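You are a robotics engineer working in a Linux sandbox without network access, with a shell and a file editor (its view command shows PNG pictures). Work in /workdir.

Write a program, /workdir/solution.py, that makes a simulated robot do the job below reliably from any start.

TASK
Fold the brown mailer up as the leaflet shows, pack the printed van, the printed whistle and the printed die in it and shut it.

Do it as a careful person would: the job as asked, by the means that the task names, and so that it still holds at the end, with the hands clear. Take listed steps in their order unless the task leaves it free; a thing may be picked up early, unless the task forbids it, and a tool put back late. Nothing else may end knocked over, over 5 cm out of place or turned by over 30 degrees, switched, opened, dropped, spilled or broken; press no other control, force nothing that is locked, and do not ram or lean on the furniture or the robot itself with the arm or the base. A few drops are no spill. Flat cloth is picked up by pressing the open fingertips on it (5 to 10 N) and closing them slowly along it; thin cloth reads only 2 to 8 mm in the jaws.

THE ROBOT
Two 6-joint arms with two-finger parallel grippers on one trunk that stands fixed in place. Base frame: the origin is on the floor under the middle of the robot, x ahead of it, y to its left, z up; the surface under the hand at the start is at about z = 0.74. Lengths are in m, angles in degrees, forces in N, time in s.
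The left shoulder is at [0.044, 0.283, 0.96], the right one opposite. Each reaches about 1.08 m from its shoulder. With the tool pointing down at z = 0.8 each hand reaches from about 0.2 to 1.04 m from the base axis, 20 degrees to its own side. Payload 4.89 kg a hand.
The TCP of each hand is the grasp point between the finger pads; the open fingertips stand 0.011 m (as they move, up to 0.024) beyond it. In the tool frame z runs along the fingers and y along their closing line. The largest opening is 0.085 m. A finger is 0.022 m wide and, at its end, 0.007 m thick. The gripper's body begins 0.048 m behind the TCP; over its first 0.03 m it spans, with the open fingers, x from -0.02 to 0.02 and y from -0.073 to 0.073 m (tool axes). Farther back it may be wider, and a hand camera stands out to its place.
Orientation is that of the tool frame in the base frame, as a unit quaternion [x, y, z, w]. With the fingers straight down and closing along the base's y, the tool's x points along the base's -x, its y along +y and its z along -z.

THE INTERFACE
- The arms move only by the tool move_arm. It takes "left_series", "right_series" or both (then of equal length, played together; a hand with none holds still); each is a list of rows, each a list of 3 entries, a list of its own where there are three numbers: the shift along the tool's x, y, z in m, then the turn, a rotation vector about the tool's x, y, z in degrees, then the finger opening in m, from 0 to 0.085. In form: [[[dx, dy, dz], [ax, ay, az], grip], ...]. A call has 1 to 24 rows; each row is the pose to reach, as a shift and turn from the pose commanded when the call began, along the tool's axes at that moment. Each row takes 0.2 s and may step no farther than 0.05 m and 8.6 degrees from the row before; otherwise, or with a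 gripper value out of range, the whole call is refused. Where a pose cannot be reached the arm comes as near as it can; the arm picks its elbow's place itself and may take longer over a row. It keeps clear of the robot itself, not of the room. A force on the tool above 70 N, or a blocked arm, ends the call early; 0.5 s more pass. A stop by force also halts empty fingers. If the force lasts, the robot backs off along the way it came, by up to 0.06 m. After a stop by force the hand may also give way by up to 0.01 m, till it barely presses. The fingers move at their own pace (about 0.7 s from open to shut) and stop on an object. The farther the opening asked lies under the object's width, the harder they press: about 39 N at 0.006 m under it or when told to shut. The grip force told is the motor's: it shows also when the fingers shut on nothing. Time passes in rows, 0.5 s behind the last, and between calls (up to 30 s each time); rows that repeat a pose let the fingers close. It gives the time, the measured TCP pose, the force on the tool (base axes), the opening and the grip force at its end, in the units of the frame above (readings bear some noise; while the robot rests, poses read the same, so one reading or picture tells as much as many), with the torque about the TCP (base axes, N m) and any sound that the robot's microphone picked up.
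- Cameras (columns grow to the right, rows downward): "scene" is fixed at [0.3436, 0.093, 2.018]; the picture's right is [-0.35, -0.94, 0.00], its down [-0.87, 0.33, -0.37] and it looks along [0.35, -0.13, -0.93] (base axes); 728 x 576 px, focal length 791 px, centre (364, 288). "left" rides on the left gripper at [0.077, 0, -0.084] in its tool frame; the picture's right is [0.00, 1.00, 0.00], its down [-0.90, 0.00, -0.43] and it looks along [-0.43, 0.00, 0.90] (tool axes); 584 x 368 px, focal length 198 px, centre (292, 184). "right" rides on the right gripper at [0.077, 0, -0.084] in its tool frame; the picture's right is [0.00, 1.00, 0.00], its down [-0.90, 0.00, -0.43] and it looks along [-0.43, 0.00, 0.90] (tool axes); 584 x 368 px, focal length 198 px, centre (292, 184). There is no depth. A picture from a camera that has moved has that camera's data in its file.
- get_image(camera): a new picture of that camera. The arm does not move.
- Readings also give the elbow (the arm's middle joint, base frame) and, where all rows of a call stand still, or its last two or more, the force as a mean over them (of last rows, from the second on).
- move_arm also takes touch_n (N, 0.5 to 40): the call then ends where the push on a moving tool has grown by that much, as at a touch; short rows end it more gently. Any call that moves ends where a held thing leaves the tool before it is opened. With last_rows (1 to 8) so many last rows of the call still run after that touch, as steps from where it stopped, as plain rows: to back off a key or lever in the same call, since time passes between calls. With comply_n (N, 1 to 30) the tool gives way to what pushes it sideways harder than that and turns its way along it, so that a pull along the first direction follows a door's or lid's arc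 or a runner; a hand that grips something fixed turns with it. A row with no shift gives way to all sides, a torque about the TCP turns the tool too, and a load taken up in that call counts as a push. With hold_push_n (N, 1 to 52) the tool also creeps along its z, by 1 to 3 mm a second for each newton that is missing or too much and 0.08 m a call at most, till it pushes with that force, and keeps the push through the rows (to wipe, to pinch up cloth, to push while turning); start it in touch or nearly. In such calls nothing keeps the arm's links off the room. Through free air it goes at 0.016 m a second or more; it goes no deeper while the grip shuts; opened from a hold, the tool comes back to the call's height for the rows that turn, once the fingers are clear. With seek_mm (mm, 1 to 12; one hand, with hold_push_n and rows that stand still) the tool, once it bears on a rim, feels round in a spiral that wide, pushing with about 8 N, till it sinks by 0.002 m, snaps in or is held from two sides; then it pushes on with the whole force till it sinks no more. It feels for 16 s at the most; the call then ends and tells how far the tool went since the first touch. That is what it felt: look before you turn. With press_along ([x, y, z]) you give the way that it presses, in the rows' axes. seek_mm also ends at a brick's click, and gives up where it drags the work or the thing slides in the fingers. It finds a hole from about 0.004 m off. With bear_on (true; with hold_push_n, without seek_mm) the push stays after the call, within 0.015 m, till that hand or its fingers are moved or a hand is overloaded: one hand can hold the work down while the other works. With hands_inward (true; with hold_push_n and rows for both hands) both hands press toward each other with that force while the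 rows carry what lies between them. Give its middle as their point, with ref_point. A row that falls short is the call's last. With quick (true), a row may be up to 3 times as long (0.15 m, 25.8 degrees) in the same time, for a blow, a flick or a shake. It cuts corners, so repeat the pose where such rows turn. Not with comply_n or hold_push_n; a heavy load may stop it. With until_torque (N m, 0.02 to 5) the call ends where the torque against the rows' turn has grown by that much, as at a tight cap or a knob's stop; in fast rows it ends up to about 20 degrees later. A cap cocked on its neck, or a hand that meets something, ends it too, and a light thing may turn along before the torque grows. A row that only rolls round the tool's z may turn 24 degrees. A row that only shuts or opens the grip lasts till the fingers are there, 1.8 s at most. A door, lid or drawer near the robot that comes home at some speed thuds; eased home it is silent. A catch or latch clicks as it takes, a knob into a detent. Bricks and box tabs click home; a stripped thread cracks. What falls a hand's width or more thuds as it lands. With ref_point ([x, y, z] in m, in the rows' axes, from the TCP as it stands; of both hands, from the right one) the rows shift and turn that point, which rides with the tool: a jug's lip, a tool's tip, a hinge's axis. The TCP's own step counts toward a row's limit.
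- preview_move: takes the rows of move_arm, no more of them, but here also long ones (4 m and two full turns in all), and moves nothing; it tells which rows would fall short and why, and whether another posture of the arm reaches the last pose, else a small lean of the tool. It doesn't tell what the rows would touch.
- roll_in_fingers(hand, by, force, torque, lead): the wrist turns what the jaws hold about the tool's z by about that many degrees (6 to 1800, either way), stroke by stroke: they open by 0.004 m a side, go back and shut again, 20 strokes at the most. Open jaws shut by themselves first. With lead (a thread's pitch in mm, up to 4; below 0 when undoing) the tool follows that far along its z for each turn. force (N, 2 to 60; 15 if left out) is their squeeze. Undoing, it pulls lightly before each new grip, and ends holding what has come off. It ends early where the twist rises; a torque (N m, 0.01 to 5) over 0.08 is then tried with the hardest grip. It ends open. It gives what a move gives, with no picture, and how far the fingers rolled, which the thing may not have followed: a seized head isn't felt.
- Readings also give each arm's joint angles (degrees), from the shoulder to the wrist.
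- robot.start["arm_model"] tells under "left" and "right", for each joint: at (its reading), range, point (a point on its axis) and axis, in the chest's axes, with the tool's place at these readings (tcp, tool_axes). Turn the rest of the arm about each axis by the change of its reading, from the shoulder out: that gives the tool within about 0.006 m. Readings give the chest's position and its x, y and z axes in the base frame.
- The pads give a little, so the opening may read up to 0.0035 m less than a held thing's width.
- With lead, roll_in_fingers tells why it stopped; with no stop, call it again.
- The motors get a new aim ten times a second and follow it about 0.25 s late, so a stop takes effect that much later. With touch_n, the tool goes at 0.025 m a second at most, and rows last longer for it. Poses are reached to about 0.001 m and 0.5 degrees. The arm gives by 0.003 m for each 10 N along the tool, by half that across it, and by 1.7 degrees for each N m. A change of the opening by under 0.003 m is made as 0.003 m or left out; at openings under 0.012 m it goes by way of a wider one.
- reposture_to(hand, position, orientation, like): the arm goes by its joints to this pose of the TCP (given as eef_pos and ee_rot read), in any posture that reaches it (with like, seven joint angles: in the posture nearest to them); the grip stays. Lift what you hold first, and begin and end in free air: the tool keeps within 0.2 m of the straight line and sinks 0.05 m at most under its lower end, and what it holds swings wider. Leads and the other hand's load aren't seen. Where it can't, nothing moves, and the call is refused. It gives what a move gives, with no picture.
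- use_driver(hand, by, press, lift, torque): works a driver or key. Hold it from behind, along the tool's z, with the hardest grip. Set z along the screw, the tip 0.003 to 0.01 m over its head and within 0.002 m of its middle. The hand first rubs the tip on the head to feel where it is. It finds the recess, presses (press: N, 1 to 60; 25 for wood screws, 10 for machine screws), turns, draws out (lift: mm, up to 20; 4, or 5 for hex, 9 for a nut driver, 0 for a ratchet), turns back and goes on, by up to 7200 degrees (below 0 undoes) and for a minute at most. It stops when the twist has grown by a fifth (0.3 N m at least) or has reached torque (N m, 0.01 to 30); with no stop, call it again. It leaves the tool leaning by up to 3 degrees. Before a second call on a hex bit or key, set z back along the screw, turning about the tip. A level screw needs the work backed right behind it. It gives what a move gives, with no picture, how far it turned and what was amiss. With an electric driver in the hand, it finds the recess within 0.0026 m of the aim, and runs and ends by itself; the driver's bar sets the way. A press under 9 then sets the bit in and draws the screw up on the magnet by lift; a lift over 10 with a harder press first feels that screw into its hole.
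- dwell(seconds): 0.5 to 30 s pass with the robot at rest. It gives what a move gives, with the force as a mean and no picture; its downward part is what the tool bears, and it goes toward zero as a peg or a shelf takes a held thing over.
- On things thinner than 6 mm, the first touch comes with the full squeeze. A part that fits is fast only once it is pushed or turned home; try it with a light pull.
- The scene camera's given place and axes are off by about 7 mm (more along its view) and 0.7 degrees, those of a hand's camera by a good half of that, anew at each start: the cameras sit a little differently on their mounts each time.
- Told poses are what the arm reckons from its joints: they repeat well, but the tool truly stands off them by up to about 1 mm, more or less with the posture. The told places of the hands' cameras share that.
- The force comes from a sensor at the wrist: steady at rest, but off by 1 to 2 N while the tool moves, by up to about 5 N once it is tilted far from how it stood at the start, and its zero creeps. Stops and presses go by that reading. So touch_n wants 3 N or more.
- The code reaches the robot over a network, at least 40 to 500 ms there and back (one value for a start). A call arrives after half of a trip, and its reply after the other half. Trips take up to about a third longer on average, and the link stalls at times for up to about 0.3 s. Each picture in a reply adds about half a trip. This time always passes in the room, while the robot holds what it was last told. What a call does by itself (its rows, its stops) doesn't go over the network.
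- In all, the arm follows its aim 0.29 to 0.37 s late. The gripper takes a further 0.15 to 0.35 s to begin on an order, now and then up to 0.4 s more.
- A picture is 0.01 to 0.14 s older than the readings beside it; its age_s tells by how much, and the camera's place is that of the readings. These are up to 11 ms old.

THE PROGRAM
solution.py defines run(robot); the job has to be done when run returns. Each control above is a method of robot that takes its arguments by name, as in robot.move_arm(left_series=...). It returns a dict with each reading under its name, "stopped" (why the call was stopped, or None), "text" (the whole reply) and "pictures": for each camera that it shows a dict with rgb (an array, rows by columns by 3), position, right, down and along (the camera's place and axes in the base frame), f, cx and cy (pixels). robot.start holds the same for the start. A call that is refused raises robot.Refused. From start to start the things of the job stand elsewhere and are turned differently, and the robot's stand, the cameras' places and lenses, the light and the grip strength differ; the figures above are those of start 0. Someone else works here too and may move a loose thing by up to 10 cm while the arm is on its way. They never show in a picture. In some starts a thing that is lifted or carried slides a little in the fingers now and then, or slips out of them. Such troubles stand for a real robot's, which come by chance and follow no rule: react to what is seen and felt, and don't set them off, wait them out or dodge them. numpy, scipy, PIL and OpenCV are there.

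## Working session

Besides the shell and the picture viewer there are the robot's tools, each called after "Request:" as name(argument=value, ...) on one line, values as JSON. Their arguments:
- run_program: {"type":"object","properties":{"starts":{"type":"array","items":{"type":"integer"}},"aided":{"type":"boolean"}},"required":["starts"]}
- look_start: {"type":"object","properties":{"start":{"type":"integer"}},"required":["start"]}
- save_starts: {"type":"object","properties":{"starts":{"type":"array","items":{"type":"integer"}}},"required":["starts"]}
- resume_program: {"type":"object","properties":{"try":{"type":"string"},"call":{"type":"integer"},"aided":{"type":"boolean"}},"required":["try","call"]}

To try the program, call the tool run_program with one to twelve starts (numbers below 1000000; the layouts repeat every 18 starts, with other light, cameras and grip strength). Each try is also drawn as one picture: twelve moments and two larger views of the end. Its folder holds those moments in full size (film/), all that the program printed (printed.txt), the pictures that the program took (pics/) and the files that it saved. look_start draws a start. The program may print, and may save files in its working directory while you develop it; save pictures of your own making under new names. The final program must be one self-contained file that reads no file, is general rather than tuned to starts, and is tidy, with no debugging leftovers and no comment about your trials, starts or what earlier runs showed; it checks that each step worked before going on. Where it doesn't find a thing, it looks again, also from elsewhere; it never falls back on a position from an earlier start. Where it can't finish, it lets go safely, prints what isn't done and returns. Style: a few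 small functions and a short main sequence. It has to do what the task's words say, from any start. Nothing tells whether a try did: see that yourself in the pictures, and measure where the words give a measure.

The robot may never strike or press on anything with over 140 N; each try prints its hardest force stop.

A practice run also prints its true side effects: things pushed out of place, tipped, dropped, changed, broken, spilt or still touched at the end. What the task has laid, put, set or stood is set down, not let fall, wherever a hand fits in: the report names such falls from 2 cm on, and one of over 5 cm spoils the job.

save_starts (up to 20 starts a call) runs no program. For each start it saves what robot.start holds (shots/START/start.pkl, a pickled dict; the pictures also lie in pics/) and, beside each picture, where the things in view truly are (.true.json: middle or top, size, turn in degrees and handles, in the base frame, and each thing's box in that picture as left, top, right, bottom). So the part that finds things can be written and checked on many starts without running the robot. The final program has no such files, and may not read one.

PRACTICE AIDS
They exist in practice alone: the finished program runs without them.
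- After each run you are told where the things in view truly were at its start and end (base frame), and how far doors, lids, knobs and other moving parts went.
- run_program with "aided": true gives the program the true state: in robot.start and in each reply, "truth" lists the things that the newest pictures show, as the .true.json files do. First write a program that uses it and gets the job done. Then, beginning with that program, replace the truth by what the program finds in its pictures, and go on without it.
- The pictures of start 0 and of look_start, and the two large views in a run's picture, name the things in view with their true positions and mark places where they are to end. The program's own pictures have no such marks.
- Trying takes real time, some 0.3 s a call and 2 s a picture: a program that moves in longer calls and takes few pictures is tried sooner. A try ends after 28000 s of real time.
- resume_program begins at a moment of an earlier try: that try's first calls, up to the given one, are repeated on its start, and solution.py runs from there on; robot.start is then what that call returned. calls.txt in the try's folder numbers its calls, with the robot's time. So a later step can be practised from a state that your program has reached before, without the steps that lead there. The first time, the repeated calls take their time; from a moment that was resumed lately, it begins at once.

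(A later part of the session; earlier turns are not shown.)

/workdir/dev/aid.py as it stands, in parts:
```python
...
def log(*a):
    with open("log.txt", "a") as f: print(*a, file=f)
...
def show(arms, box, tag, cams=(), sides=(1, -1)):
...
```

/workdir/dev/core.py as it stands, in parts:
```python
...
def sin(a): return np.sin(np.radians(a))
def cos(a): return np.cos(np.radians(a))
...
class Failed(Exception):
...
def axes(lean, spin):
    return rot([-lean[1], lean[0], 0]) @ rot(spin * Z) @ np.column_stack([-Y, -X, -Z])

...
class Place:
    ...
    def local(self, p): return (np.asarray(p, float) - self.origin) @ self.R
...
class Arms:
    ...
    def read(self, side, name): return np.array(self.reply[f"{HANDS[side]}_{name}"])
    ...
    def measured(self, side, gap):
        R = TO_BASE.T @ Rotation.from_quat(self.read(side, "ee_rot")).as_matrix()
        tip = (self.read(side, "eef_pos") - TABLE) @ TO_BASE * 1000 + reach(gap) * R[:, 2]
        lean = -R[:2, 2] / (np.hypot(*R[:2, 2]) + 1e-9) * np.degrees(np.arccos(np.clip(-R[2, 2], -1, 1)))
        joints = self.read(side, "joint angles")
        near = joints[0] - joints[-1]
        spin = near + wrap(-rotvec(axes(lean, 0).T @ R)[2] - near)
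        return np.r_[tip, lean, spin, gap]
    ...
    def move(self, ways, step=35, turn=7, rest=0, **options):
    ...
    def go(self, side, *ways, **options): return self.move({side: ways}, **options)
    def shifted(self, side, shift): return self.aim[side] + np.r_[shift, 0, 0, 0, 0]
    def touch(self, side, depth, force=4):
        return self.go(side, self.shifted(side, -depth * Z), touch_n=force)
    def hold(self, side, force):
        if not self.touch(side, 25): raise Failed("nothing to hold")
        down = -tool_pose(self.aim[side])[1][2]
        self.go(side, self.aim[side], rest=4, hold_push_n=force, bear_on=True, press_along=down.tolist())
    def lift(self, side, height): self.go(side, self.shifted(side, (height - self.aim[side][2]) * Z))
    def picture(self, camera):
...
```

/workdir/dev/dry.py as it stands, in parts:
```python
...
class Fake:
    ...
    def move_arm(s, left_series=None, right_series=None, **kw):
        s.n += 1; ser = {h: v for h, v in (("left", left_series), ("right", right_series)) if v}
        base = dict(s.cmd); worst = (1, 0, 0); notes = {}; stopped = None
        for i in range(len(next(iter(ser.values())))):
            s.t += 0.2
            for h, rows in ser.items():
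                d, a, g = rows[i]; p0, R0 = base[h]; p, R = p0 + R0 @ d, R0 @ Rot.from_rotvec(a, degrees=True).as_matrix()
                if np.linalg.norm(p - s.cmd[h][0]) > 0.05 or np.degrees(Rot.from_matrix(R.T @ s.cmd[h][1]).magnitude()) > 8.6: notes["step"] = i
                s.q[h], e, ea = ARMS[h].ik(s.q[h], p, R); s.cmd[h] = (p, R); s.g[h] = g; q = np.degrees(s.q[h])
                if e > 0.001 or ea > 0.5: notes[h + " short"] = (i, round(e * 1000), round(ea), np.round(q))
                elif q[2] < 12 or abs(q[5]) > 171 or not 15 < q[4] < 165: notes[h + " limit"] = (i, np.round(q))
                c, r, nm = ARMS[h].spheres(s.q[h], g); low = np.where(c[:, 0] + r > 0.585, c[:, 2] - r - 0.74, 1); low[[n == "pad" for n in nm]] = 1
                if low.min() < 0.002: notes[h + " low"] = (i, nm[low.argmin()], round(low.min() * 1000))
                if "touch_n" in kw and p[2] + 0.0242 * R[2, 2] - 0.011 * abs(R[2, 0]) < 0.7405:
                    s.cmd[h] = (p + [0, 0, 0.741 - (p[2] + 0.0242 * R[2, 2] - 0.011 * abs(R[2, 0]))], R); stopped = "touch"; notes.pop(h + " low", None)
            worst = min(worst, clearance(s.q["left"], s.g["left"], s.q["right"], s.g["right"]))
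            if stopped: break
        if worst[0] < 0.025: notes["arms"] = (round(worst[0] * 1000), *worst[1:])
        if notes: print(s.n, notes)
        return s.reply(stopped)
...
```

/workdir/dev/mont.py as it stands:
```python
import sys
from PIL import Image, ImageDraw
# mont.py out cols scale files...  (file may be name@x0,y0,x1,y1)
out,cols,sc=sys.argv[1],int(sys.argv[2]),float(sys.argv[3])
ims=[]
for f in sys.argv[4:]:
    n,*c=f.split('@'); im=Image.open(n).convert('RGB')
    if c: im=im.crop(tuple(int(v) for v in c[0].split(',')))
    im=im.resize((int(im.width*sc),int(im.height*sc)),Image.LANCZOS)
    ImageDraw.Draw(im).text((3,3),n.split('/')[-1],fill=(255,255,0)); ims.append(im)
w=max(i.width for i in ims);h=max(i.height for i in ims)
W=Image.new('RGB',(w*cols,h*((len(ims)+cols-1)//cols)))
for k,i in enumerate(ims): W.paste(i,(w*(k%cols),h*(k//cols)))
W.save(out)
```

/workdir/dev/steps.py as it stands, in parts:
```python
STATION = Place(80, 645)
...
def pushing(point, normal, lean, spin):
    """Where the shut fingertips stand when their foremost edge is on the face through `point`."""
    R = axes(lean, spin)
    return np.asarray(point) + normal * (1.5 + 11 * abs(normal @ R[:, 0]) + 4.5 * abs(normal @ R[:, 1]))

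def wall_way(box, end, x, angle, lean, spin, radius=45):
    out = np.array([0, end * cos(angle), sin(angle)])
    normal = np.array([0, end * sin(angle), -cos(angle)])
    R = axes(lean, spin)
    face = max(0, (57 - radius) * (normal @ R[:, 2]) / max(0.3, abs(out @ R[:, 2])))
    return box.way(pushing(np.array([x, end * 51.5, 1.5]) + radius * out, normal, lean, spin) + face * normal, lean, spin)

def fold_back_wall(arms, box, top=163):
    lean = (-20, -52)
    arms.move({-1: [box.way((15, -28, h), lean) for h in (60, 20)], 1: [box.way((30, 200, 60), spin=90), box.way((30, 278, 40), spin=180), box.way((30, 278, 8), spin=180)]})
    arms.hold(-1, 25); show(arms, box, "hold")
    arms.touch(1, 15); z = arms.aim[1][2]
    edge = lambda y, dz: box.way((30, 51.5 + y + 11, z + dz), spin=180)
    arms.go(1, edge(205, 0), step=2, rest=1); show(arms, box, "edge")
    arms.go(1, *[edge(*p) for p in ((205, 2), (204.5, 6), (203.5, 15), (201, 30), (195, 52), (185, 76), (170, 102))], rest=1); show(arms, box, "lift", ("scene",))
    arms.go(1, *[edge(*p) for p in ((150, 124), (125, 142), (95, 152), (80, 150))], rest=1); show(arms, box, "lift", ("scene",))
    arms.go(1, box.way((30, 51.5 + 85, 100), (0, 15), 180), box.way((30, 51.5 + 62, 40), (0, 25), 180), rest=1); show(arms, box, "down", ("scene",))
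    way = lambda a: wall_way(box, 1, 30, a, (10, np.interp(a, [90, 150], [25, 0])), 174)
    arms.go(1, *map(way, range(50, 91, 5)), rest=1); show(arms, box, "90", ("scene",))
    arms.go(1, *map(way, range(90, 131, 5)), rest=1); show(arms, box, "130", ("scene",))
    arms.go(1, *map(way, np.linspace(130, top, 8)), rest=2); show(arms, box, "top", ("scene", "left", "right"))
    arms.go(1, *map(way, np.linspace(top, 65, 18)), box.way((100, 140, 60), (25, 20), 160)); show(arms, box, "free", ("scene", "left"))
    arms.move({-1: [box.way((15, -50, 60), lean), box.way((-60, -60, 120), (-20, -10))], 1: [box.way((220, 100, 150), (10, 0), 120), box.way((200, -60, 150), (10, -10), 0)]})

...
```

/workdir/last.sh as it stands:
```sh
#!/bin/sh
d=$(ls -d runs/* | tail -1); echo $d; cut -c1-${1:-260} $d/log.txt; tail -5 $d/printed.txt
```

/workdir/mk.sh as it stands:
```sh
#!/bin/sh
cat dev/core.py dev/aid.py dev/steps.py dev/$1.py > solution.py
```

View /workdir/runs/015_start11/film.png

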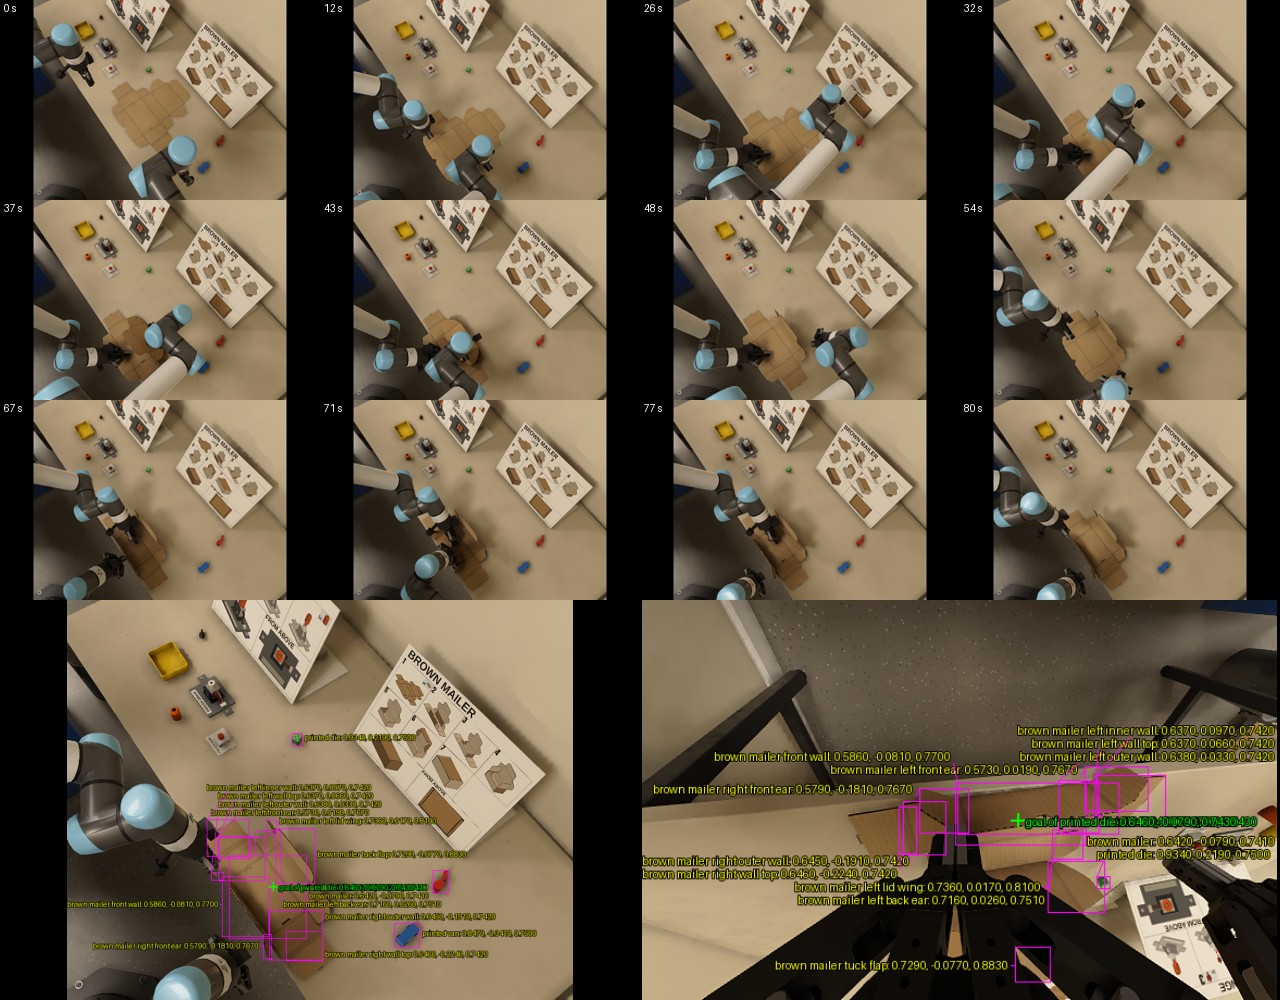

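```bash
cd /workdir && python - <<'EOF'
s=open('dev/steps.py').read()
a=s.index("def fold_back_wall"); 
s=s[:a]+'''def raise_edge(arms, box, side, hinge, out, length, spin, angle):
    """Press the side of the shut fingers against a flat flap's edge and take it up by friction."""
    arms.go(side, *[box.way(hinge + out * (length + 19) + h * Z, spin=spin) for h in (40, 8)])
    if not arms.touch(side, 15): raise Failed("no table")
    level = arms.aim[side][2] + 0.3
    at = lambda r, a: box.way(hinge + out * (r * cos(a) + 11) + (level + r * sin(a)) * Z, spin=spin)
    arms.go(side, at(length + 8, 0))
    if not arms.go(side, at(length - 8, 0), step=2, touch_n=4): raise Failed("no edge")
    found = (box.local(arms.aim[side][:3]) - hinge) @ out - 11
    show(arms, box, f"edge {found:.1f}")
    arms.go(side, at(found - 2.5, 0), rest=1); show(arms, box, "preload")
    arms.go(side, *[at(found - 2.5, a) for a in (1, 2, 4, 7, *range(10, angle + 1, 3))], rest=1); show(arms, box, "raised", ("scene",))
    arms.go(side, at(found - 2.5, angle - 6), at(found, angle - 10), at(found + 10, angle - 12)); show(arms, box, "let", ("scene",))

def fold_back_wall(arms, box, top=170):
    lean = (-20, -52)
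    arms.move({-1: [box.way((15, -28, h), lean) for h in (60, 20)], 1: [box.way((30, 200, 60), spin=90), box.way((30, 278, 40), spin=180)]})
    arms.hold(-1, 25); show(arms, box, "hold")
    raise_edge(arms, box, 1, np.array([30, 51.5, 0]), Y, 209, 180, 25)
    def under(a, x=50):
        r = np.interp(a, [75, 120], [180, 45])
        lean = (np.interp(a, [50, 110], [50, 10]), np.interp(a, [20, 70, 100, 150], [0, 25, 20, 0]))
        spin = np.interp(a, [40, 110], [90, 170])
        deep = np.interp(a, [0, 50, 80], [12, 12, 0])
        normal = np.array([0, sin(a), -cos(a)])
        tip = pushing(np.array([x - np.interp(a, [75, 120], [0, 20]), 51.5 + r * cos(a), 1.5 + r * sin(a)]), normal, lean, spin) + deep * normal
        return box.way((*tip[:2], max(tip[2], 10)), lean, spin)
    arms.go(1, box.way((110, 272, 40), (10, 0), 150), box.way((105, 232, 25), (50, 0), 90), under(5, 95), under(5), rest=1); show(arms, box, "under", ("scene",))
    for a0, a1 in ((10, 40), (40, 70), (70, 100), (100, 120)):
        arms.go(1, *map(under, range(a0, a1 + 1, 5)), rest=1); show(arms, box, str(a1), ("scene",))
    way = lambda a: wall_way(box, 1, 30, a, (10, np.interp(a, [100, 150], [20, 0])), 170)
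    arms.go(1, *map(way, np.linspace(120, 145, 6)), rest=2); show(arms, box, "145", ("scene",))
    arms.go(1, *map(way, np.linspace(145, top, 6)), rest=2); show(arms, box, "top", ("scene", "left", "right"))
    arms.go(1, *map(way, np.linspace(top, 70, 18)), box.way((100, 140, 60), (25, 20), 160)); show(arms, box, "free", ("scene", "left"))
    arms.release(-1)
    arms.move({-1: [box.way((-60, -60, 120), (-20, -10))], 1: [box.way((220, 100, 150), (10, 0), 120), box.way((200, -60, 150), (10, -10), 0)]})

def fold_front_wall(arms, box, top=170):
    lean = (-35, -3)
    arms.move({-1: [box.way((-5, 22, h), lean, -20) for h in (80, 15)], 1: [box.way((30, -150, h), (10, -45), 0) for h in (60, -20)]})
    arms.hold(-1, 25); show(arms, box, "hold")
    way = lambda a: wall_way(box, -1, 25, a, (10, np.interp(a, [90, 160], [-45, -25])), 0)
    arms.go(1, *map(way, range(-15, 91, 5)), rest=1); show(arms, box, "90", ("scene", "right"))
    arms.go(1, *map(way, np.linspace(90, top, 14)), rest=2); show(arms, box, "top", ("scene", "right"))
    arms.go(1, *map(way, np.linspace(top, 65, 18)), box.way((100, -120, 100), (10, -20))); show(arms, box, "free", ("scene", "right"))
    arms.release(-1)
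    arms.go(-1, box.way((-20, 10, 70), lean), box.way((-100, -60, 120), (-10, -10)))
'''
open('dev/steps.py','w').write(s)
s=open('dev/core.py').read()
s=s.replace("    def lift(self","""    def release(self, side):
        self.go(side, self.shifted(side, 8 * Z), self.shifted(side, 22 * Z), rest=1)
        self.aim[side] = self.measured(side, self.aim[side][6])
    def lift(self""")
open('dev/core.py','w').write(s)
s=open('dev/dry.py').read()
s=s.replace("""        if worst[0] < 0.025""","""        if "touch_n" in kw: stopped = "touch"
        if worst[0] < 0.025""").replace("""if "touch_n" in kw and p[2]""","""if "touch_n" in kw and p[2] < p0[2] - 1e-3 and p[2]""")
open('dev/dry.py','w').write(s)
EOF
./mk.sh t1; python dev/dry.py
```

```text
12 {'right limit': (0, array([  11.,   79.,   11.,   90.,   90., -169.]))}
34 {'arms': (23, 'pad', 'pad')}
38 {'arms': (23, 'pad', 'pad')}
51 {'arms': (20, 'link', 'link')}
54 {'arms': (20, 'link', 'link')}
[5] caged [6] placed [11] hold [15] edge [16] preload [17] raised [19] let [22] under [24] 40 [26] 70 [28] 100 [30] 120 [32] 145 [34] top [38] free [43] back [47] hold [48] 90 [51] top [54] free [58] front
```

Request:
resume_program(try="015_start11", call=0, aided=true)

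```text
refused: call: 1 to 49 in that try
```

```bash
cd /workdir && ./last.sh
```

```text
runs/015_start11
level {1: np.float64(-0.22797586330950637), -1: np.float64(-0.027927408230102202)}
[5] caged t=12.4 |r [133.  65.   0.] e=[1.7 0.6 0.3] F=[3. 2. 0.] w=0.0 |l [-132.  -64.    0.] e=[-1.  -0.3  0.2] F=[-4. -2.  2.] w=0.0 
[6] placed t=14.1 |r [136.  69.  80.] e=[-0.2 -0.   0.1] F=[-0. -0.  1.] w=0.0 |l [-136.  -69.   80.] e=[ 0.1 -0.1 -0.1] F=[ 0. -1. -1.] w=0.0 
       | [0.645, -0.08, 0.742] -90.0 0 
[11] hold t=24.2 |r [ 30. 278.   8.] e=[ 0.3 -0.4  0.5] F=[0. 0. 1.] w=0.0 |l [ 15. -28.  12.] e=[0. 0. 0.] F=[-3. -0. 26.] w=0.0 
[13] edge t=27.5 |r [ 30. 272.   0.] e=[0.5 4.  0.4] F=[-0. 11.  0.] w=0.0 |l [ 15. -28.  12.] e=[ 0.  -0.3 -0.1] F=[-3. -1. 26.] w=0.0 
[14] lift t=29.9 |r [ 30. 234. 103.] e=[0.5 1.8 1.5] F=[0. 6. 3.] w=0.0 |l [ 15. -29.  12.] e=[-0.  -0.9 -0.1] F=[-3. -2. 25.] w=0.0 
      bw=5 l=32 tf=10 | [0.644, -0.081, 0.741] -90.0 0 
[16] lift t=31.7 |r [ 30. 143. 150.] e=[ 0.   0.2 -0.2] F=[-1.  1.  0.] w=0.0 |l [ 15. -29.  12.] e=[ 0.  -0.9 -0.1] F=[-2. -2. 26.] w=0.0 
      bw=9 l=70 tf=6 | [0.644, -0.081, 0.741] -90.0 0 
[18] down t=33.7 |r [ 31. 114.  40.] e=[0.6 1.  0.4] F=[1. 4. 2.] w=0.0 |l [ 15. -29.  12.] e=[-0.  -0.9 -0.1] F=[-2. -2. 26.] w=0.0 
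      bw=2 l=95 tf=1 | [0.644, -0.081, 0.741] -90.0 0 
[20] 90 t=37.0 |r [30. 64. 47.] e=[0.3 0.5 0.6] F=[0. 4. 2.] w=0.0 |l [ 15. -29.  12.] e=[-0.  -0.8 -0.1] F=[-2. -2. 26.] w=0.0 
      bw=9 l=135 tf=1 | [0.644, -0.081, 0.741] -90.0 0 
[22] 130 t=39.8 |r [30. 32. 45.] e=[-0.4  2.2  3.1] F=[1. 4. 6.] w=0.0 |l [ 15. -29.  12.] e=[ 0.  -0.8 -0.1] F=[-2. -2. 26.] w=0.0 
      bw=35 llw=-5 l=138 rlw=-5 tf=1 | [0.644, -0.081, 0.741] -90.0 0 
[24] top t=42.7 |r [30. 12. 31.] e=[-0.1  2.4 11.3] F=[ 2. -2. 24.] w=0.0 |l [ 16. -29.  12.] e=[ 0.1 -1.3 -0.2] F=[-2. -3. 26.] w=0.0 
      bw=53 llw=-16 l=143 rlw=-16 tf=-49 | [0.644, -0.081, 0.741] -90.0 0 
[28] free t=48.4 |r [100. 141.  60.] e=[-0.1  0.9 -0.2] F=[0. 1. 0.] w=0.0 |l [ 16. -29.  12.] e=[ 0.1 -1.1 -0.1] F=[-2. -3. 25.] w=0.0 
      bw=19 llw=-16? l=85 rlw=-6 tf=-22 | [0.644, -0.081, 0.741] -90.0 0 
[32] back t=56.1 |r [201. -59. 150.] e=[ 0.6  0.9 -0.4] F=[-0. -0.  1.] w=0.0 |l [-59. -58. 110.] e=[ 0.7  2.1 -9.9] F=[ 0. -0.  1.] w=0.0 
      bw=19 llw=-6 l=84 rlw=-6? tf=-22 | [0.641, -0.08, 0.741] -90.0 0 
[36] hold t=61.7 |r [  30. -149.  -20.] e=[0.4 0.5 0.4] F=[-1. -2.  1.] w=0.0 |l [-5. 22.  6.] e=[0. 0. 0.] F=[-2. -5. 25.] w=0.0 
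[37] 90 t=67.2 |r [ 25. -61.  47.] e=[0.4 0.5 0.9] F=[-1. -5.  0.] w=0.0 |l [-5. 24.  6.] e=[-0.2  1.3 -0.1] F=[-3. -2. 24.] w=0.0 
      bw=19 fw=91 llw=-6 l=84 rlw=-6? tf=-22? | [0.643, -0.08, 0.741] -89.0 0 
[40] top t=71.4 |r [ 26. -10.  23.] e=[ 0.7 -0.8  4.5] F=[ 0. -7. 10.] w=0.0 |l [-5. 25.  6.] e=[-0.3  2.7 -0. ] F=[ 0.  2. 25.] w=0.0 
      bw=19 fw=155 lfe=-58 llw=-6 l=84 rfe=-58 rlw=-6? tf=-22? | [0.645, -0.08, 0.741] -89.0 0 
[43] free t=76.8 |r [ 100. -119.  100.] e=[0.2 0.7 0.4] F=[-1. -1.  0.] w=0.0 |l [-5. 25.  6.] e=[-0.3  2.7 -0. ] F=[-0.  1. 26.] w=0.0 
      bw=19 fw=82 lfe=-28 llw=-6 l=84 rfe=-28 rlw=-6? tf=-22 | [0.645, -0.08, 0.741] -89.0 0 
[46] front t=79.3 |r [ 100. -119.  100.] e=[0.2 1.  0.4] F=[-1. -1.  1.] w=0.0 |l [-98. -61. 110.] e=[  1.7  -0.6 -10. ] F=[-0. -0.  0.] w=0.0 
      bw=19? fw=82 lfe=-28 llw=-6 l=84? rfe=-28 rlw=-6? tf=-22 | [0.642, -0.079, 0.741] -88.0 0 
```

Request:
run_program(starts=[11], aided=true)

```text
start 11: the program ran to its end; ended at 100 s after 61 calls; force stops 0; side effects: none; picture: runs/016_start11/film.png
truly, at the start (base frame, m): brown mailer middle [0.763, 0.027, 0.741], turned -89.0 degrees; printed van middle [0.847, -0.341, 0.75], turned -175.0 degrees; brown mailer inside top [0.767, 0.027, 0.743], turned -89.0 degrees; printed whistle middle [0.988, -0.289, 0.748], turned -148.0 degrees; printed die middle [0.934, 0.219, 0.75], turned 23.0 degrees; brown mailer left front ear middle [0.682, 0.128, 0.741], turned to -0.0 degrees (shut 90.0, open 0.0); brown mailer left inner wall middle [0.759, 0.204, 0.741], turned to -0.0 degrees (shut 90.0, open 0.0); brown mailer left wall top middle [0.76, 0.172, 0.741], turned to -0.0 degrees (shut 90.0, open 0.0); nozzle middle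 [0.775, 0.335, 0.761], turned -90.0 degrees; brown mailer left outer wall middle [0.761, 0.14, 0.741], turned to -0.0 degrees (shut 90.0, open 0.0); nozzle holder middle [0.771, 0.335, 0.749], turned -90.0 degrees; brown mailer right inner wall middle [0.768, -0.149, 0.741], turned to -0.0 degrees (shut 90.0, open 0.0); brown mailer front wall middle [0.683, 0.025, 0.741], turned to 0.0 degrees (shut 90.0, open 0.0); brown mailer right wall top middle [0.767, -0.118, 0.741], turned to -0.0 degrees (shut 90.0, open 0.0); brown mailer left back ear middle [0.84, 0.132, 0.741], turned to 0.0 degrees (shut 90.0, open 0.0); silicone sock middle [0.715, 0.47, 0.757], turned 0.0 degrees
truly, at the end (base frame, m): brown mailer middle [0.647, -0.08, 0.741], turned -88.0 degrees; printed van middle [0.845, -0.336, 0.75], turned -175.0 degrees; brown mailer inside top [0.651, -0.08, 0.743], turned -88.0 degrees; printed whistle middle [0.988, -0.289, 0.748], turned -148.0 degrees; printed die middle [0.934, 0.219, 0.75], turned 23.0 degrees; brown mailer left front ear middle [0.576, 0.016, 0.767], turned to -32.2 degrees (shut 90.0, open 0.0); brown mailer right front ear middle [0.584, -0.181, 0.767], turned to -32.2 degrees (shut 90.0, open 0.0); brown mailer left outer wall middle [0.643, 0.032, 0.742], turned to 0.6 degrees (shut 90.0, open 0.0); brown mailer front wall middle [0.592, -0.082, 0.77], turned to 83.0 degrees (shut 90.0, open 0.0); brown mailer left wall top middle [0.642, 0.065, 0.742], turned to 0.0 degrees (shut 90.0, open 0.0); brown mailer left inner wall middle [0.64, 0.096, 0.743], turned to -0.0 degrees (shut 90.0, open 0.0); brown mailer right outer wall middle [0.651, -0.192, 0.742], turned to 0.5 degrees (shut 90.0, open 0.0); brown mailer right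 wall top middle [0.652, -0.225, 0.742], turned to -0.0 degrees (shut 90.0, open 0.0); brown mailer right inner wall middle [0.653, -0.256, 0.742], turned to -0.0 degrees (shut 90.0, open 0.0); brown mailer left back ear middle [0.722, 0.025, 0.742], turned to 1.1 degrees (shut 90.0, open 0.0); brown mailer back wall middle [0.727, -0.077, 0.742], turned to 0.1 degrees (shut 90.0, open 0.0)
truly, parts that move: brown mailer left front ear turns from 90 (shut) to 0 (open) degrees: -0 at the start, -67.4 to 0.1 on the way, -32.2 at the end; brown mailer left inner wall turns from 90 (shut) to 0 (open) degrees: -0 at the start, -0 to -0 on the way, -0 at the end; brown mailer left wall top turns from 90 (shut) to 0 (open) degrees: -0 at the start, -0 to 0.1 on the way, 0 at the end; brown mailer left outer wall turns from 90 (shut) to 0 (open) degrees: -0 at the start, -0 to 0.7 on the way, 0.6 at the end; brown mailer right inner wall turns from 90 (shut) to 0 (open) degrees: -0 at the start, -0 to -0 on the way, -0 at the end; brown mailer front wall turns from 90 (shut) to 0 (open) degrees: 0 at the start, 0 to 158 on the way, 83 at the end; brown mailer right wall top turns from 90 (shut) to 0 (open) degrees: -0 at the start, -0 to -0 on the way, -0 at the end; brown mailer left back ear turns from 90 (shut) to 0 (open) degrees: 0 at the start, 0 to 1.2 on the way, 1.1 at the end
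```

```bash
cd /workdir && cat > last.sh <<'EOF'
#!/bin/sh
d=$(ls -d runs/* | tail -1); echo $d; [ "$d" = "$(cat /tmp/lastrun 2>/dev/null)" ] && { echo "(no new run)"; exit; }; echo $d > /tmp/lastrun; cut -c1-${1:-240} $d/log.txt; tail -5 $d/printed.txt
EOF
./last.sh
```

```text
runs/016_start11
level {1: np.float64(-0.22797586330950637), -1: np.float64(0.17207258866910635)}
[5] caged t=12.4 |r [132.  64.   0.] e=[1.4 0.2 0.3] F=[3. 1. 0.] w=0.0 |l [-132.  -64.   -0.] e=[-1.2 -0.  -0.4] F=[-4. -1.  1.] w=0.0 
[6] placed t=14.1 |r [136.  69.  80.] e=[ 0.2 -0.3  0.5] F=[0. 0. 0.] w=0.0 |l [-136.  -69.   80.] e=[-0.4  0.   0.1] F=[-0. -1. -0.] w=0.0 
       | [0.645, -0.08, 0.742] -90.0 0 
[11] hold t=24.0 |r [ 30. 277.  41.] e=[-0.2 -0.8  0.9] F=[-0. -1.  0.] w=0.0 |l [ 15. -28.  12.] e=[0. 0. 0.] F=[-2. -0. 25.] w=0.0 
[15] edge 209.6 t=29.8 |r [ 30. 272.   1.] e=[0. 0. 0.] F=[-0.  1.  0.] w=0.0 |l [ 15. -28.  12.] e=[ 0.1 -0.2  0. ] F=[-2. -1. 26.] w=0.0 ["stopped in row 7 (right hand): the force on the tool changed by as much as was asked; the commanded
[16] preload t=30.9 |r [ 30. 272.   0.] e=[-0.1  2.2  0.1] F=[-0.  8.  1.] w=0.0 |l [ 15. -28.  12.] e=[ 0.1 -0.2 -0. ] F=[-2. -1. 26.] w=0.0 
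[17] raised t=33.9 |r [ 31. 251.  87.] e=[ 0.5  1.2 -0.4] F=[0. 4. 1.] w=0.0 |l [ 15. -28.  12.] e=[ 0.1 -0.3 -0. ] F=[-2. -1. 25.] w=0.0 
      bw=13 l=14 tf=5 | [0.645, -0.08, 0.741] -90.0 0 
[19] let t=35.3 |r [ 30. 276.  49.] e=[-0.2 -0.7 -0.1] F=[-0. -0.  0.] w=0.0 |l [ 15. -28.  12.] e=[ 0.1 -0.3 -0. ] F=[-2. -1. 26.] w=0.0 
      l=1 tf=1 | [0.645, -0.08, 0.741] -90.0 0 
[22] under t=41.9 |r [ 50. 234.  11.] e=[0.3 0.8 1.4] F=[3. 0. 6.] w=0.0 |l [ 15. -28.  12.] e=[-0.1 -0.3 -0.1] F=[-2.  0. 25.] w=0.0 
       | [0.645, -0.08, 0.741] -89.0 0 
[24] 40 t=44.3 |r [ 50. 204. 100.] e=[0.1 0.2 0.1] F=[0. 0. 1.] w=0.0 |l [ 15. -28.  12.] e=[-0.1 -0.3 -0.1] F=[-2.  0. 25.] w=0.0 
       | [0.645, -0.08, 0.741] -89.0 0 
[26] 70 t=48.1 |r [ 50. 128. 165.] e=[0.1 0.4 0. ] F=[0. 2. 0.] w=0.0 |l [ 15. -28.  12.] e=[ 0.  -0.2 -0.1] F=[-2. -0. 25.] w=0.0 
       | [0.645, -0.08, 0.741] -89.0 0 
[28] 100 t=51.8 |r [ 39.  45. 107.] e=[ 0.6  0.1 -0.2] F=[0. 1. 1.] w=0.0 |l [ 15. -28.  12.] e=[ 0.  -0.2 -0.1] F=[-2.  0. 25.] w=0.0 
       | [0.645, -0.08, 0.741] -89.0 0 
[30] 120 t=54.2 |r [30. 38. 45.] e=[ 0.  -0.2 -0.7] F=[-0.  1.  0.] w=0.0 |l [ 15. -28.  12.] e=[ 0.  -0.2 -0.1] F=[-3. -0. 26.] w=0.0 
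       | [0.645, -0.08, 0.741] -89.0 0 
[32] 145 t=57.6 |r [31. 20. 33.] e=[ 0.7  0.8 -0.8] F=[0. 0. 1.] w=0.0 |l [ 15. -28.  12.] e=[ 0.  -0.2 -0.1] F=[-2.  0. 26.] w=0.0 
       | [0.645, -0.08, 0.741] -89.0 0 
[34] top t=60.1 |r [31.  8. 13.] e=[ 0.8  0.6 -0.7] F=[-0.  0.  1.] w=0.0 |l [ 15. -28.  12.] e=[ 0.  -0.2 -0.1] F=[-2. -0. 26.] w=0.0 
       | [0.645, -0.08, 0.741] -89.0 0 
[38] free t=65.7 |r [101. 141.  59.] e=[ 1.4  0.5 -0.7] F=[-0.  0.  1.] w=0.0 |l [ 15. -28.  12.] e=[ 0.  -0.2 -0. ] F=[-2. -1. 25.] w=0.0 
       | [0.645, -0.08, 0.741] -89.0 0 
[43] back t=74.7 |r [201. -58. 149.] e=[ 0.9  2.1 -0.5] F=[-0. -0.  1.] w=0.0 |l [-59. -60. 120.] e=[1.1 0.1 0.4] F=[ 0. -0.  1.] w=0.0 
       | [0.645, -0.08, 0.742] -89.0 0 
[47] hold t=80.7 |r [  31. -150.  -20.] e=[ 0.8 -0.3 -0.2] F=[-1. -2.  1.] w=0.0 |l [-4. 23.  6.] e=[0. 0. 0.] F=[-2. -5. 25.] w=0.0 
[48] 90 t=86.2 |r [ 26. -61.  46.] e=[ 1.2  0.2 -0. ] F=[-1. -5.  0.] w=0.0 |l [-4. 23.  6.] e=[0.1 0.3 0. ] F=[-0. -2. 24.] w=0.0 
      fw=88 | [0.645, -0.08, 0.741] -89.0 0 
[51] top t=90.3 |r [25. -9. 19.] e=[ 0.2 -0.5  4.9] F=[-2. -6. 13.] w=0.0 |l [-4. 24.  6.] e=[-0.3  1.3 -0.1] F=[-2.  0. 25.] w=0.0 
      fw=158 lbe=1 lfe=-67 low=1 rfe=-67 | [0.648, -0.08, 0.741] -88.0 0 
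[54] free t=95.7 |r [ 101. -120.   99.] e=[ 1.3 -0.2 -0.6] F=[-0. -0.  0.] w=0.0 |l [-4. 24.  6.] e=[-0.2  1.3 -0.1] F=[-1.  2. 25.] w=0.0 
      fw=83 lbe=1 lfe=-32 low=1 rfe=-32 | [0.648, -0.08, 0.741] -88.0 0 
[58] front t=99.4 |r [ 101. -120.  100.] e=[ 1.   0.5 -0.3] F=[-1. -1.  0.] w=0.0 |l [-101.  -60.  119.] e=[-0.7  0.3 -0.9] F=[-0.  0.  1.] w=0.0 
      fw=83 lbe=1 lfe=-32 low=1 rfe=-32 | [0.647, -0.08, 0.741] -88.0 0 
```

```bash
cd /workdir && python - <<'EOF'
s=open('dev/steps.py').read()
a=s.index("def wall_way"); b=s.index("def fold_front_wall")
s=s[:a]+'''def flap_way(box, hinge, flat, angle, length, radius, lean, spin):
    """The shut fingers behind a flap that points along `flat` when unfolded and now stands at `angle`."""
    out, normal = flat * cos(angle) + Z * sin(angle), flat * sin(angle) - Z * cos(angle)
    R = axes(lean, spin)
    overhang = max(0, (length - radius) * (normal @ R[:, 2]) / max(0.3, abs(out @ R[:, 2])))
    return box.way(pushing(hinge + 1.5 * Z + radius * out, normal, lean, spin) + overhang * normal, lean, spin)

def wall_way(box, end, x, angle, lean, spin, radius=45):
    return flap_way(box, np.array([x, end * 51.5, 0]), end * Y, angle, 57, radius, lean, spin)

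def raise_edge(arms, box, side, hinge, out, length, spin, angle):
    """Press the side of the shut fingers against a flat flap's edge and take it up by friction."""
    arms.go(side, *[box.way(hinge + out * (length + 19) + h * Z, spin=spin) for h in (40, 8)])
    if not arms.touch(side, 15): raise Failed("no table")
    level = arms.aim[side][2] + 0.3
    at = lambda r, a: box.way(hinge + out * (r * cos(a) + 11) + (level + r * sin(a)) * Z, spin=spin)
    arms.go(side, at(length + 8, 0))
    if not arms.go(side, at(length - 8, 0), step=2, touch_n=4): raise Failed("no edge")
    found = (box.local(arms.aim[side][:3]) - hinge) @ out - 11
    show(arms, box, f"edge {found:.1f}")
    arms.go(side, at(found - 2.5, 0), rest=1); show(arms, box, "preload")
    arms.go(side, *[at(found - 2.5, a) for a in (1, 2, 4, 7, *range(10, angle + 1, 4))], rest=1); show(arms, box, "raised", ("scene",))

def fold_back_wall(arms, box, top=172):
    lean = (-20, -52)
    arms.move({-1: [box.way((15, -28, h), lean) for h in (60, 20)], 1: [box.way((30, 200, 60), spin=90), box.way((30, 278, 40), spin=180)]})
    arms.hold(-1, 25); show(arms, box, "hold")
    hinge = np.array([30, 51.5, 0])
    raise_edge(arms, box, 1, hinge, Y, 209, 180, 42)
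    def way(a):
        lean = (np.interp(a, [50, 110], [0, 10]), np.interp(a, [45, 80, 110, 150], [0, 25, 20, 0]))
        return flap_way(box, hinge, Y, a, 207, np.interp(a, [45, 60, 85, 115], [200, 185, 165, 45]), lean, np.interp(a, [45, 85], [180, 170]))
    for a0, a1 in ((45, 60), (60, 85), (85, 100), (100, 115), (115, 145)):
        arms.go(1, *map(way, range(a0, a1 + 1, 5)), rest=1); show(arms, box, str(a1), ("scene",))
    arms.go(1, *map(way, np.linspace(145, top, 6)), rest=2); show(arms, box, "top", ("scene", "left", "right"))
    arms.go(1, *[wall_way(box, 1, 30, a, (10, np.interp(a, [70, 110, 150], [30, 20, 0])), 170) for a in np.linspace(top, 70, 18)], box.way((100, 140, 60), (25, 20), 160)); show(arms, box, "free", ("scene", "left"))
    arms.release(-1)
    arms.move({-1: [box.way((-60, -60, 120), (-20, -10))], 1: [box.way((220, 100, 150), (10, 0), 120), box.way((200, -60, 150), (10, -10), 0)]})

'''+s[b:].replace("top=170","top=173")
open('dev/steps.py','w').write(s)
EOF
cat > dev/t2.py <<'EOF'
@guarded
def run(arms):
    box = STATION
    fold_back_wall(arms, box)
    show(arms, box, "back", ("right",))
    fold_front_wall(arms, box)
    show(arms, box, "front", ("right", "left", "scene"))
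EOF
./mk.sh t1; python dev/dry.py; ./mk.sh t2; head -12 runs/016_start11/calls.txt | cut -c1-150
```

```text
12 {'right limit': (0, array([  11.,   79.,   11.,   90.,   90., -169.]))}
29 {'arms': (23, 'pad', 'pad')}
33 {'arms': (23, 'pad', 'pad')}
46 {'arms': (20, 'link', 'link')}
49 {'arms': (20, 'link', 'link')}
[5] caged [6] placed [11] hold [15] edge [16] preload [17] raised [19] 60 [21] 85 [23] 100 [25] 115 [27] 145 [29] top [33] free [38] back [42] hold [43] 90 [46] top [49] free [53] front
1 3.0 s move_arm
2 4.3 s move_arm
3 5.7 s move_arm
4 7.2 s move_arm
5 12.4 s move_arm
6 14.1 s move_arm
7 14.2 s get_image
8 19.8 s move_arm
9 20.9 s move_arm
10 22.2 s move_arm
11 24.0 s move_arm
12 25.1 s move_arm
```

Request:
resume_program(try="016_start11", call=8, aided=true)

```text
start 11: the program ran to its end; ended at 83 s after 41 calls; force stops 1, the hardest at 70 N; side effects: mailer is still touched; mailer front is still touched; picture: runs/017_start11/film.png
truly, at the start (base frame, m): brown mailer middle [0.763, 0.027, 0.741], turned -89.0 degrees; printed van middle [0.847, -0.341, 0.75], turned -175.0 degrees; brown mailer inside top [0.767, 0.027, 0.743], turned -89.0 degrees; printed whistle middle [0.988, -0.289, 0.748], turned -148.0 degrees; printed die middle [0.934, 0.219, 0.75], turned 23.0 degrees; brown mailer left front ear middle [0.682, 0.128, 0.741], turned to -0.0 degrees (shut 90.0, open 0.0); brown mailer left inner wall middle [0.759, 0.204, 0.741], turned to -0.0 degrees (shut 90.0, open 0.0); brown mailer left wall top middle [0.76, 0.172, 0.741], turned to -0.0 degrees (shut 90.0, open 0.0); nozzle middle [0.775, 0.335, 0.761], turned -90.0 degrees; brown mailer left outer wall middle [0.761, 0.14, 0.741],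 turned to -0.0 degrees (shut 90.0, open 0.0); nozzle holder middle [0.771, 0.335, 0.749], turned -90.0 degrees; brown mailer right inner wall middle [0.768, -0.149, 0.741], turned to -0.0 degrees (shut 90.0, open 0.0); brown mailer front wall middle [0.683, 0.025, 0.741], turned to 0.0 degrees (shut 90.0, open 0.0); brown mailer right wall top middle [0.767, -0.118, 0.741], turned to -0.0 degrees (shut 90.0, open 0.0); brown mailer left back ear middle [0.84, 0.132, 0.741], turned to 0.0 degrees (shut 90.0, open 0.0); silicone sock middle [0.715, 0.47, 0.757], turned 0.0 degrees
truly, at the end (base frame, m): brown mailer middle [0.653, -0.083, 0.741], turned -88.0 degrees; printed van middle [0.847, -0.341, 0.75], turned -175.0 degrees; brown mailer inside top [0.657, -0.083, 0.743], turned -88.0 degrees; printed whistle middle [0.988, -0.289, 0.748], turned -148.0 degrees; printed die middle [0.934, 0.219, 0.75], turned 23.0 degrees; brown mailer front wall middle [0.622, -0.084, 0.762], turned to 135.7 degrees (shut 90.0, open 0.0); brown mailer back wall middle [0.734, -0.081, 0.742], turned to 0.2 degrees (shut 90.0, open 0.0); brown mailer right front ear middle [0.623, -0.186, 0.762], turned to -4.0 degrees (shut 90.0, open 0.0); brown mailer left front ear middle [0.618, 0.018, 0.762], turned to -4.0 degrees (shut 90.0, open 0.0); brown mailer left outer wall middle [0.65, 0.029, 0.742], turned to 0.4 degrees (shut 90.0, open 0.0); brown mailer left back ear middle [0.73, 0.021, 0.742], turned to 0.7 degrees (shut 90.0, open 0.0); brown mailer right outer wall middle [0.656, -0.195, 0.742], turned to 0.6 degrees (shut 90.0, open 0.0); brown mailer left wall top middle [0.649, 0.062, 0.742], turned to 0.0 degrees (shut 90.0, open 0.0); brown mailer right wall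 top middle [0.657, -0.228, 0.742], turned to -0.1 degrees (shut 90.0, open 0.0); brown mailer right back ear middle [0.735, -0.183, 0.742], turned to 0.9 degrees (shut 90.0, open 0.0); brown mailer lid middle [0.813, -0.079, 0.742], turned to -0.3 degrees (shut 90.0, open 0.0)
truly, parts that move: brown mailer left front ear turns from 90 (shut) to 0 (open) degrees: -0 at the start, -5.1 to 0.1 on the way, -4 at the end; brown mailer left inner wall turns from 90 (shut) to 0 (open) degrees: -0 at the start, -0 to -0 on the way, 0 at the end; brown mailer left wall top turns from 90 (shut) to 0 (open) degrees: -0 at the start, -0 to 0.1 on the way, 0 at the end; brown mailer left outer wall turns from 90 (shut) to 0 (open) degrees: -0 at the start, -0 to 0.4 on the way, 0.4 at the end; brown mailer right inner wall turns from 90 (shut) to 0 (open) degrees: -0 at the start, -0 to -0 on the way, 0 at the end; brown mailer front wall turns from 90 (shut) to 0 (open) degrees: 0 at the start, 0 to 136.1 on the way, 135.7 at the end; brown mailer right wall top turns from 90 (shut) to 0 (open) degrees: -0 at the start, -0.1 to -0 on the way, -0.1 at the end; brown mailer left back ear turns from 90 (shut) to 0 (open) degrees: 0 at the start, 0 to 0.7 on the way, 0.7 at the end
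```

```bash
cd /workdir && ./last.sh
```

```text
runs/017_start11
[3] hold t=28.4 |r [ 30. 277.  41.] e=[ 0.3 -0.8  0.6] F=[ 0. -1.  0.] w=0.0 |l [ 14. -28.  12.] e=[0. 0. 0.] F=[-3. -0. 25.] w=0.0 
[7] edge 209.3 t=34.1 |r [ 29. 272.   1.] e=[0. 0. 0.] F=[-0.  0.  1.] w=0.0 |l [ 14. -29.  12.] e=[ 0.1 -0.2  0. ] F=[-3. -1. 26.] w=0.0 ["stopped in row 7 (right hand): the force on the tool changed by as much as was asked; the commanded 
[8] preload t=35.3 |r [ 30. 271.   1.] e=[0.3 2.2 0.4] F=[-2.  7.  2.] w=0.0 |l [ 15. -29.  12.] e=[ 0.2 -0.4  0. ] F=[-2. -1. 26.] w=0.0 
[9] raised t=38.8 |r [ 30. 217. 138.] e=[ 0.1  0.3 -0.3] F=[-0.  0.  1.] w=0.0 |l [ 15. -29.  12.] e=[ 0.2 -0.5  0. ] F=[-2. -1. 26.] w=0.0 
      tf=1 | [0.645, -0.081, 0.741] -90.0 0 
[11] 60 t=40.8 |r [ 31. 162. 151.] e=[ 0.6  0.6 -0.7] F=[0. 0. 0.] w=0.0 |l [ 15. -29.  12.] e=[ 0.2 -0.4  0. ] F=[-2. -1. 25.] w=0.0 
      tf=1? | [0.645, -0.081, 0.741] -90.0 0 
[13] 85 t=44.0 |r [ 30.  80. 165.] e=[ 0.1  1.2 -0.1] F=[-0.  1. -0.] w=0.0 |l [ 15. -29.  12.] e=[ 0.3 -0.4  0. ] F=[-2. -1. 25.] w=0.0 
      tf=1? | [0.645, -0.081, 0.741] -90.0 0 
[15] 100 t=45.9 |r [ 30.  46. 107.] e=[ 0.3  1.4 -0.3] F=[0. 0. 0.] w=0.0 |l [ 15. -29.  12.] e=[ 0.3 -0.4  0. ] F=[-3. -1. 25.] w=0.0 
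      tf=1? | [0.645, -0.081, 0.741] -90.0 0 
[17] 115 t=47.7 |r [30. 43. 46.] e=[-0.1  1.2 -0.7] F=[-0.  1.  0.] w=0.0 |l [ 15. -29.  12.] e=[ 0.3 -0.4  0. ] F=[-2. -1. 25.] w=0.0 
      tf=1? | [0.645, -0.081, 0.741] -90.0 0 
[19] 145 t=50.1 |r [30. 21. 33.] e=[-0.4  1.4 -0.7] F=[0. 0. 1.] w=0.0 |l [ 15. -29.  12.] e=[ 0.3 -0.4  0. ] F=[-2. -1. 25.] w=0.0 
      tf=1? | [0.645, -0.081, 0.741] -90.0 0 
[21] top t=52.6 |r [30.  9. 11.] e=[-0.2  1.4 -0.1] F=[-0.  0.  1.] w=0.0 |l [ 15. -29.  12.] e=[ 0.4 -0.3  0. ] F=[-2. -1. 25.] w=0.0 
      tf=1? | [0.645, -0.081, 0.741] -90.0 0 
[25] free t=58.2 |r [101. 142.  59.] e=[ 0.7  1.5 -0.5] F=[0. 1. 1.] w=0.0 |l [ 15. -29.  12.] e=[ 0.3 -0.3  0. ] F=[-2. -1. 26.] w=0.0 
      tf=1? | [0.645, -0.081, 0.741] -90.0 0 
[30] back t=68.1 |r [199. -59. 149.] e=[-0.5  0.7 -0.7] F=[-0. -1.  1.] w=0.0 |l [-60. -60. 120.] e=[0.3 0.1 0.4] F=[ 0. -0.  0.] w=0.0 
      tf=1? | [0.645, -0.081, 0.741] -90.0 0 
[34] hold t=74.1 |r [  30. -150.  -20.] e=[0.1 0.2 0.5] F=[-1. -2.  1.] w=0.0 |l [-4. 23.  6.] e=[0. 0. 0.] F=[-2. -4. 25.] w=0.0 
[35] 90 t=79.7 |r [ 25. -61.  47.] e=[0.4 0.6 0.1] F=[ 0. -5.  0.] w=0.0 |l [-4. 23.  6.] e=[0.1 0.3 0. ] F=[-0. -2. 24.] w=0.0 
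      fw=90 tf=1? | [0.645, -0.081, 0.741] -90.0 0 
FAILED 38 stopped in row 12 (left hand): the force on the tool passed its limit at 70 N (the readings are from after the stop); the commanded pose is now the measured one [18.4, 49.6, 0.0, 90.2, 155.6, 57.3, 2.8] [16.5, 35.2, 0.0, 119.0, 18
[38] end t=82.8 |r [ 24. -16.  33.] e=[0. 0. 0.] F=[-0. -2.  4.] w=0.0 |l [-7. 24.  8.] e=[-1.3  1.5  1.4] F=[-2. -1.  4.] w=0.0 ['stops so far: 1, the hardest at 70 N', 'stopped in row 12 (left hand): the force on the tool passed its limit
      fw=136 lbe=1 lfe=-4 rbe=1 rfe=-4 row=1 tf=1? | [0.653, -0.083, 0.741] -88.0 0 
```

```bash
cd /workdir && tail -32 runs/017_start11/texts.txt | cut -c1-200; ls runs/017_start11/film runs/017_start11/pics | tr '\n' ' '; d=runs/017_start11; python dev/mont.py v/a.png 2 1.3 $(ls $d/pics/*_scene.png | tail -1)@100,200,500,576 $(ls $d/pics/*_left.png | tail -1) $(ls $d/pics/*_right.png | tail -1) $(ls $d/pics/*_right.png | tail -2 | head -1)
```

```text
right_ee_rot: [0.002, 0.922, 0.084, 0.378]
right_wrist_force: [-4.8, -0.3, 0.3]
right_ft_torque: [-0.11, -0.1, -0.16]
right_grip_width: 0.0
right_gripper_force: 24.2
right_joint angles: [21.0, 39.8, 0.0, 129.6, 214.6, 96.2, 18.7]
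right_elbow: [0.3109, -0.316, 1.287]
right joints allow a turn about the tool's z of: [150.0, -190.0]
chest position: [-0.0006, -0.0, 0.9601]
chest axes: [[1.0, 0.0, 0.0006], [0.0, 1.0, 0.0], [-0.0006, 0.0, 1.0]]
38 clock: 82.8
left_eef_pos: [0.6679, -0.0603, 0.7672]
left_ee_rot: [0.167, 0.937, -0.298, 0.079]
left_wrist_force: [-0.8, 2.0, 4.3]
left_ft_torque: [-0.01, 0.03, 0.02]
left_grip_width: 0.0
left_gripper_force: 25.9
left_joint angles: [18.4, 49.6, 0.0, 90.2, 155.6, 57.3, 2.8]
left_elbow: [0.365, 0.3108, 1.2359]
right_eef_pos: [0.6176, -0.1092, 0.7944]
right_ee_rot: [0.002, 0.966, 0.084, 0.243]
right_wrist_force: [-2.3, 0.5, 3.5]
right_ft_torque: [-0.13, -0.12, -0.09]
right_grip_width: 0.0
right_gripper_force: 24.4
right_joint angles: [16.5, 35.2, 0.0, 119.0, 183.9, 88.7, 17.1]
right_elbow: [0.293, -0.3439, 1.3071]
right joints allow a turn about the tool's z of: [150.0, -190.0]
chest position: [-0.0, -0.0, 0.9601]
chest axes: [[1.0, 0.0, -0.0001], [0.0, 1.0, 0.0], [0.0001, 0.0, 1.0]]
stops so far: 1, the hardest at 70 N
stopped in row 12 (left hand): the force on the tool passed its limit at 70 N (the readings are from after the stop); the commanded pose is now the measured one
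runs/017_start11/film: 00_0s.png 01_12s.png 02_25s.png 03_39s.png 04_41s.png 05_46s.png 06_48s.png 07_53s.png 08_58s.png 09_72s.png 10_80s.png 11_83s.png  runs/017_start11/pics: 025_scene.json 025_scene.png 027_scene.json 027_scene.png 029_scene.json 029_scene.png 031_scene.json 031_scene.png 033_scene.json 033_scene.png 035_scene.json 035_scene.png 037_scene.json 037_scene.png 038_left.json 038_left.png 039_right.json 039_right.png 042_scene.json 042_scene.png 043_left.json 043_left.png 048_right.json 048_right.png 055_scene.json 055_scene.png 056_right.json 056_right.png 058_scene.json 058_scene.png 059_left.json 059_left.png 060_right.json 060_right.png 
```

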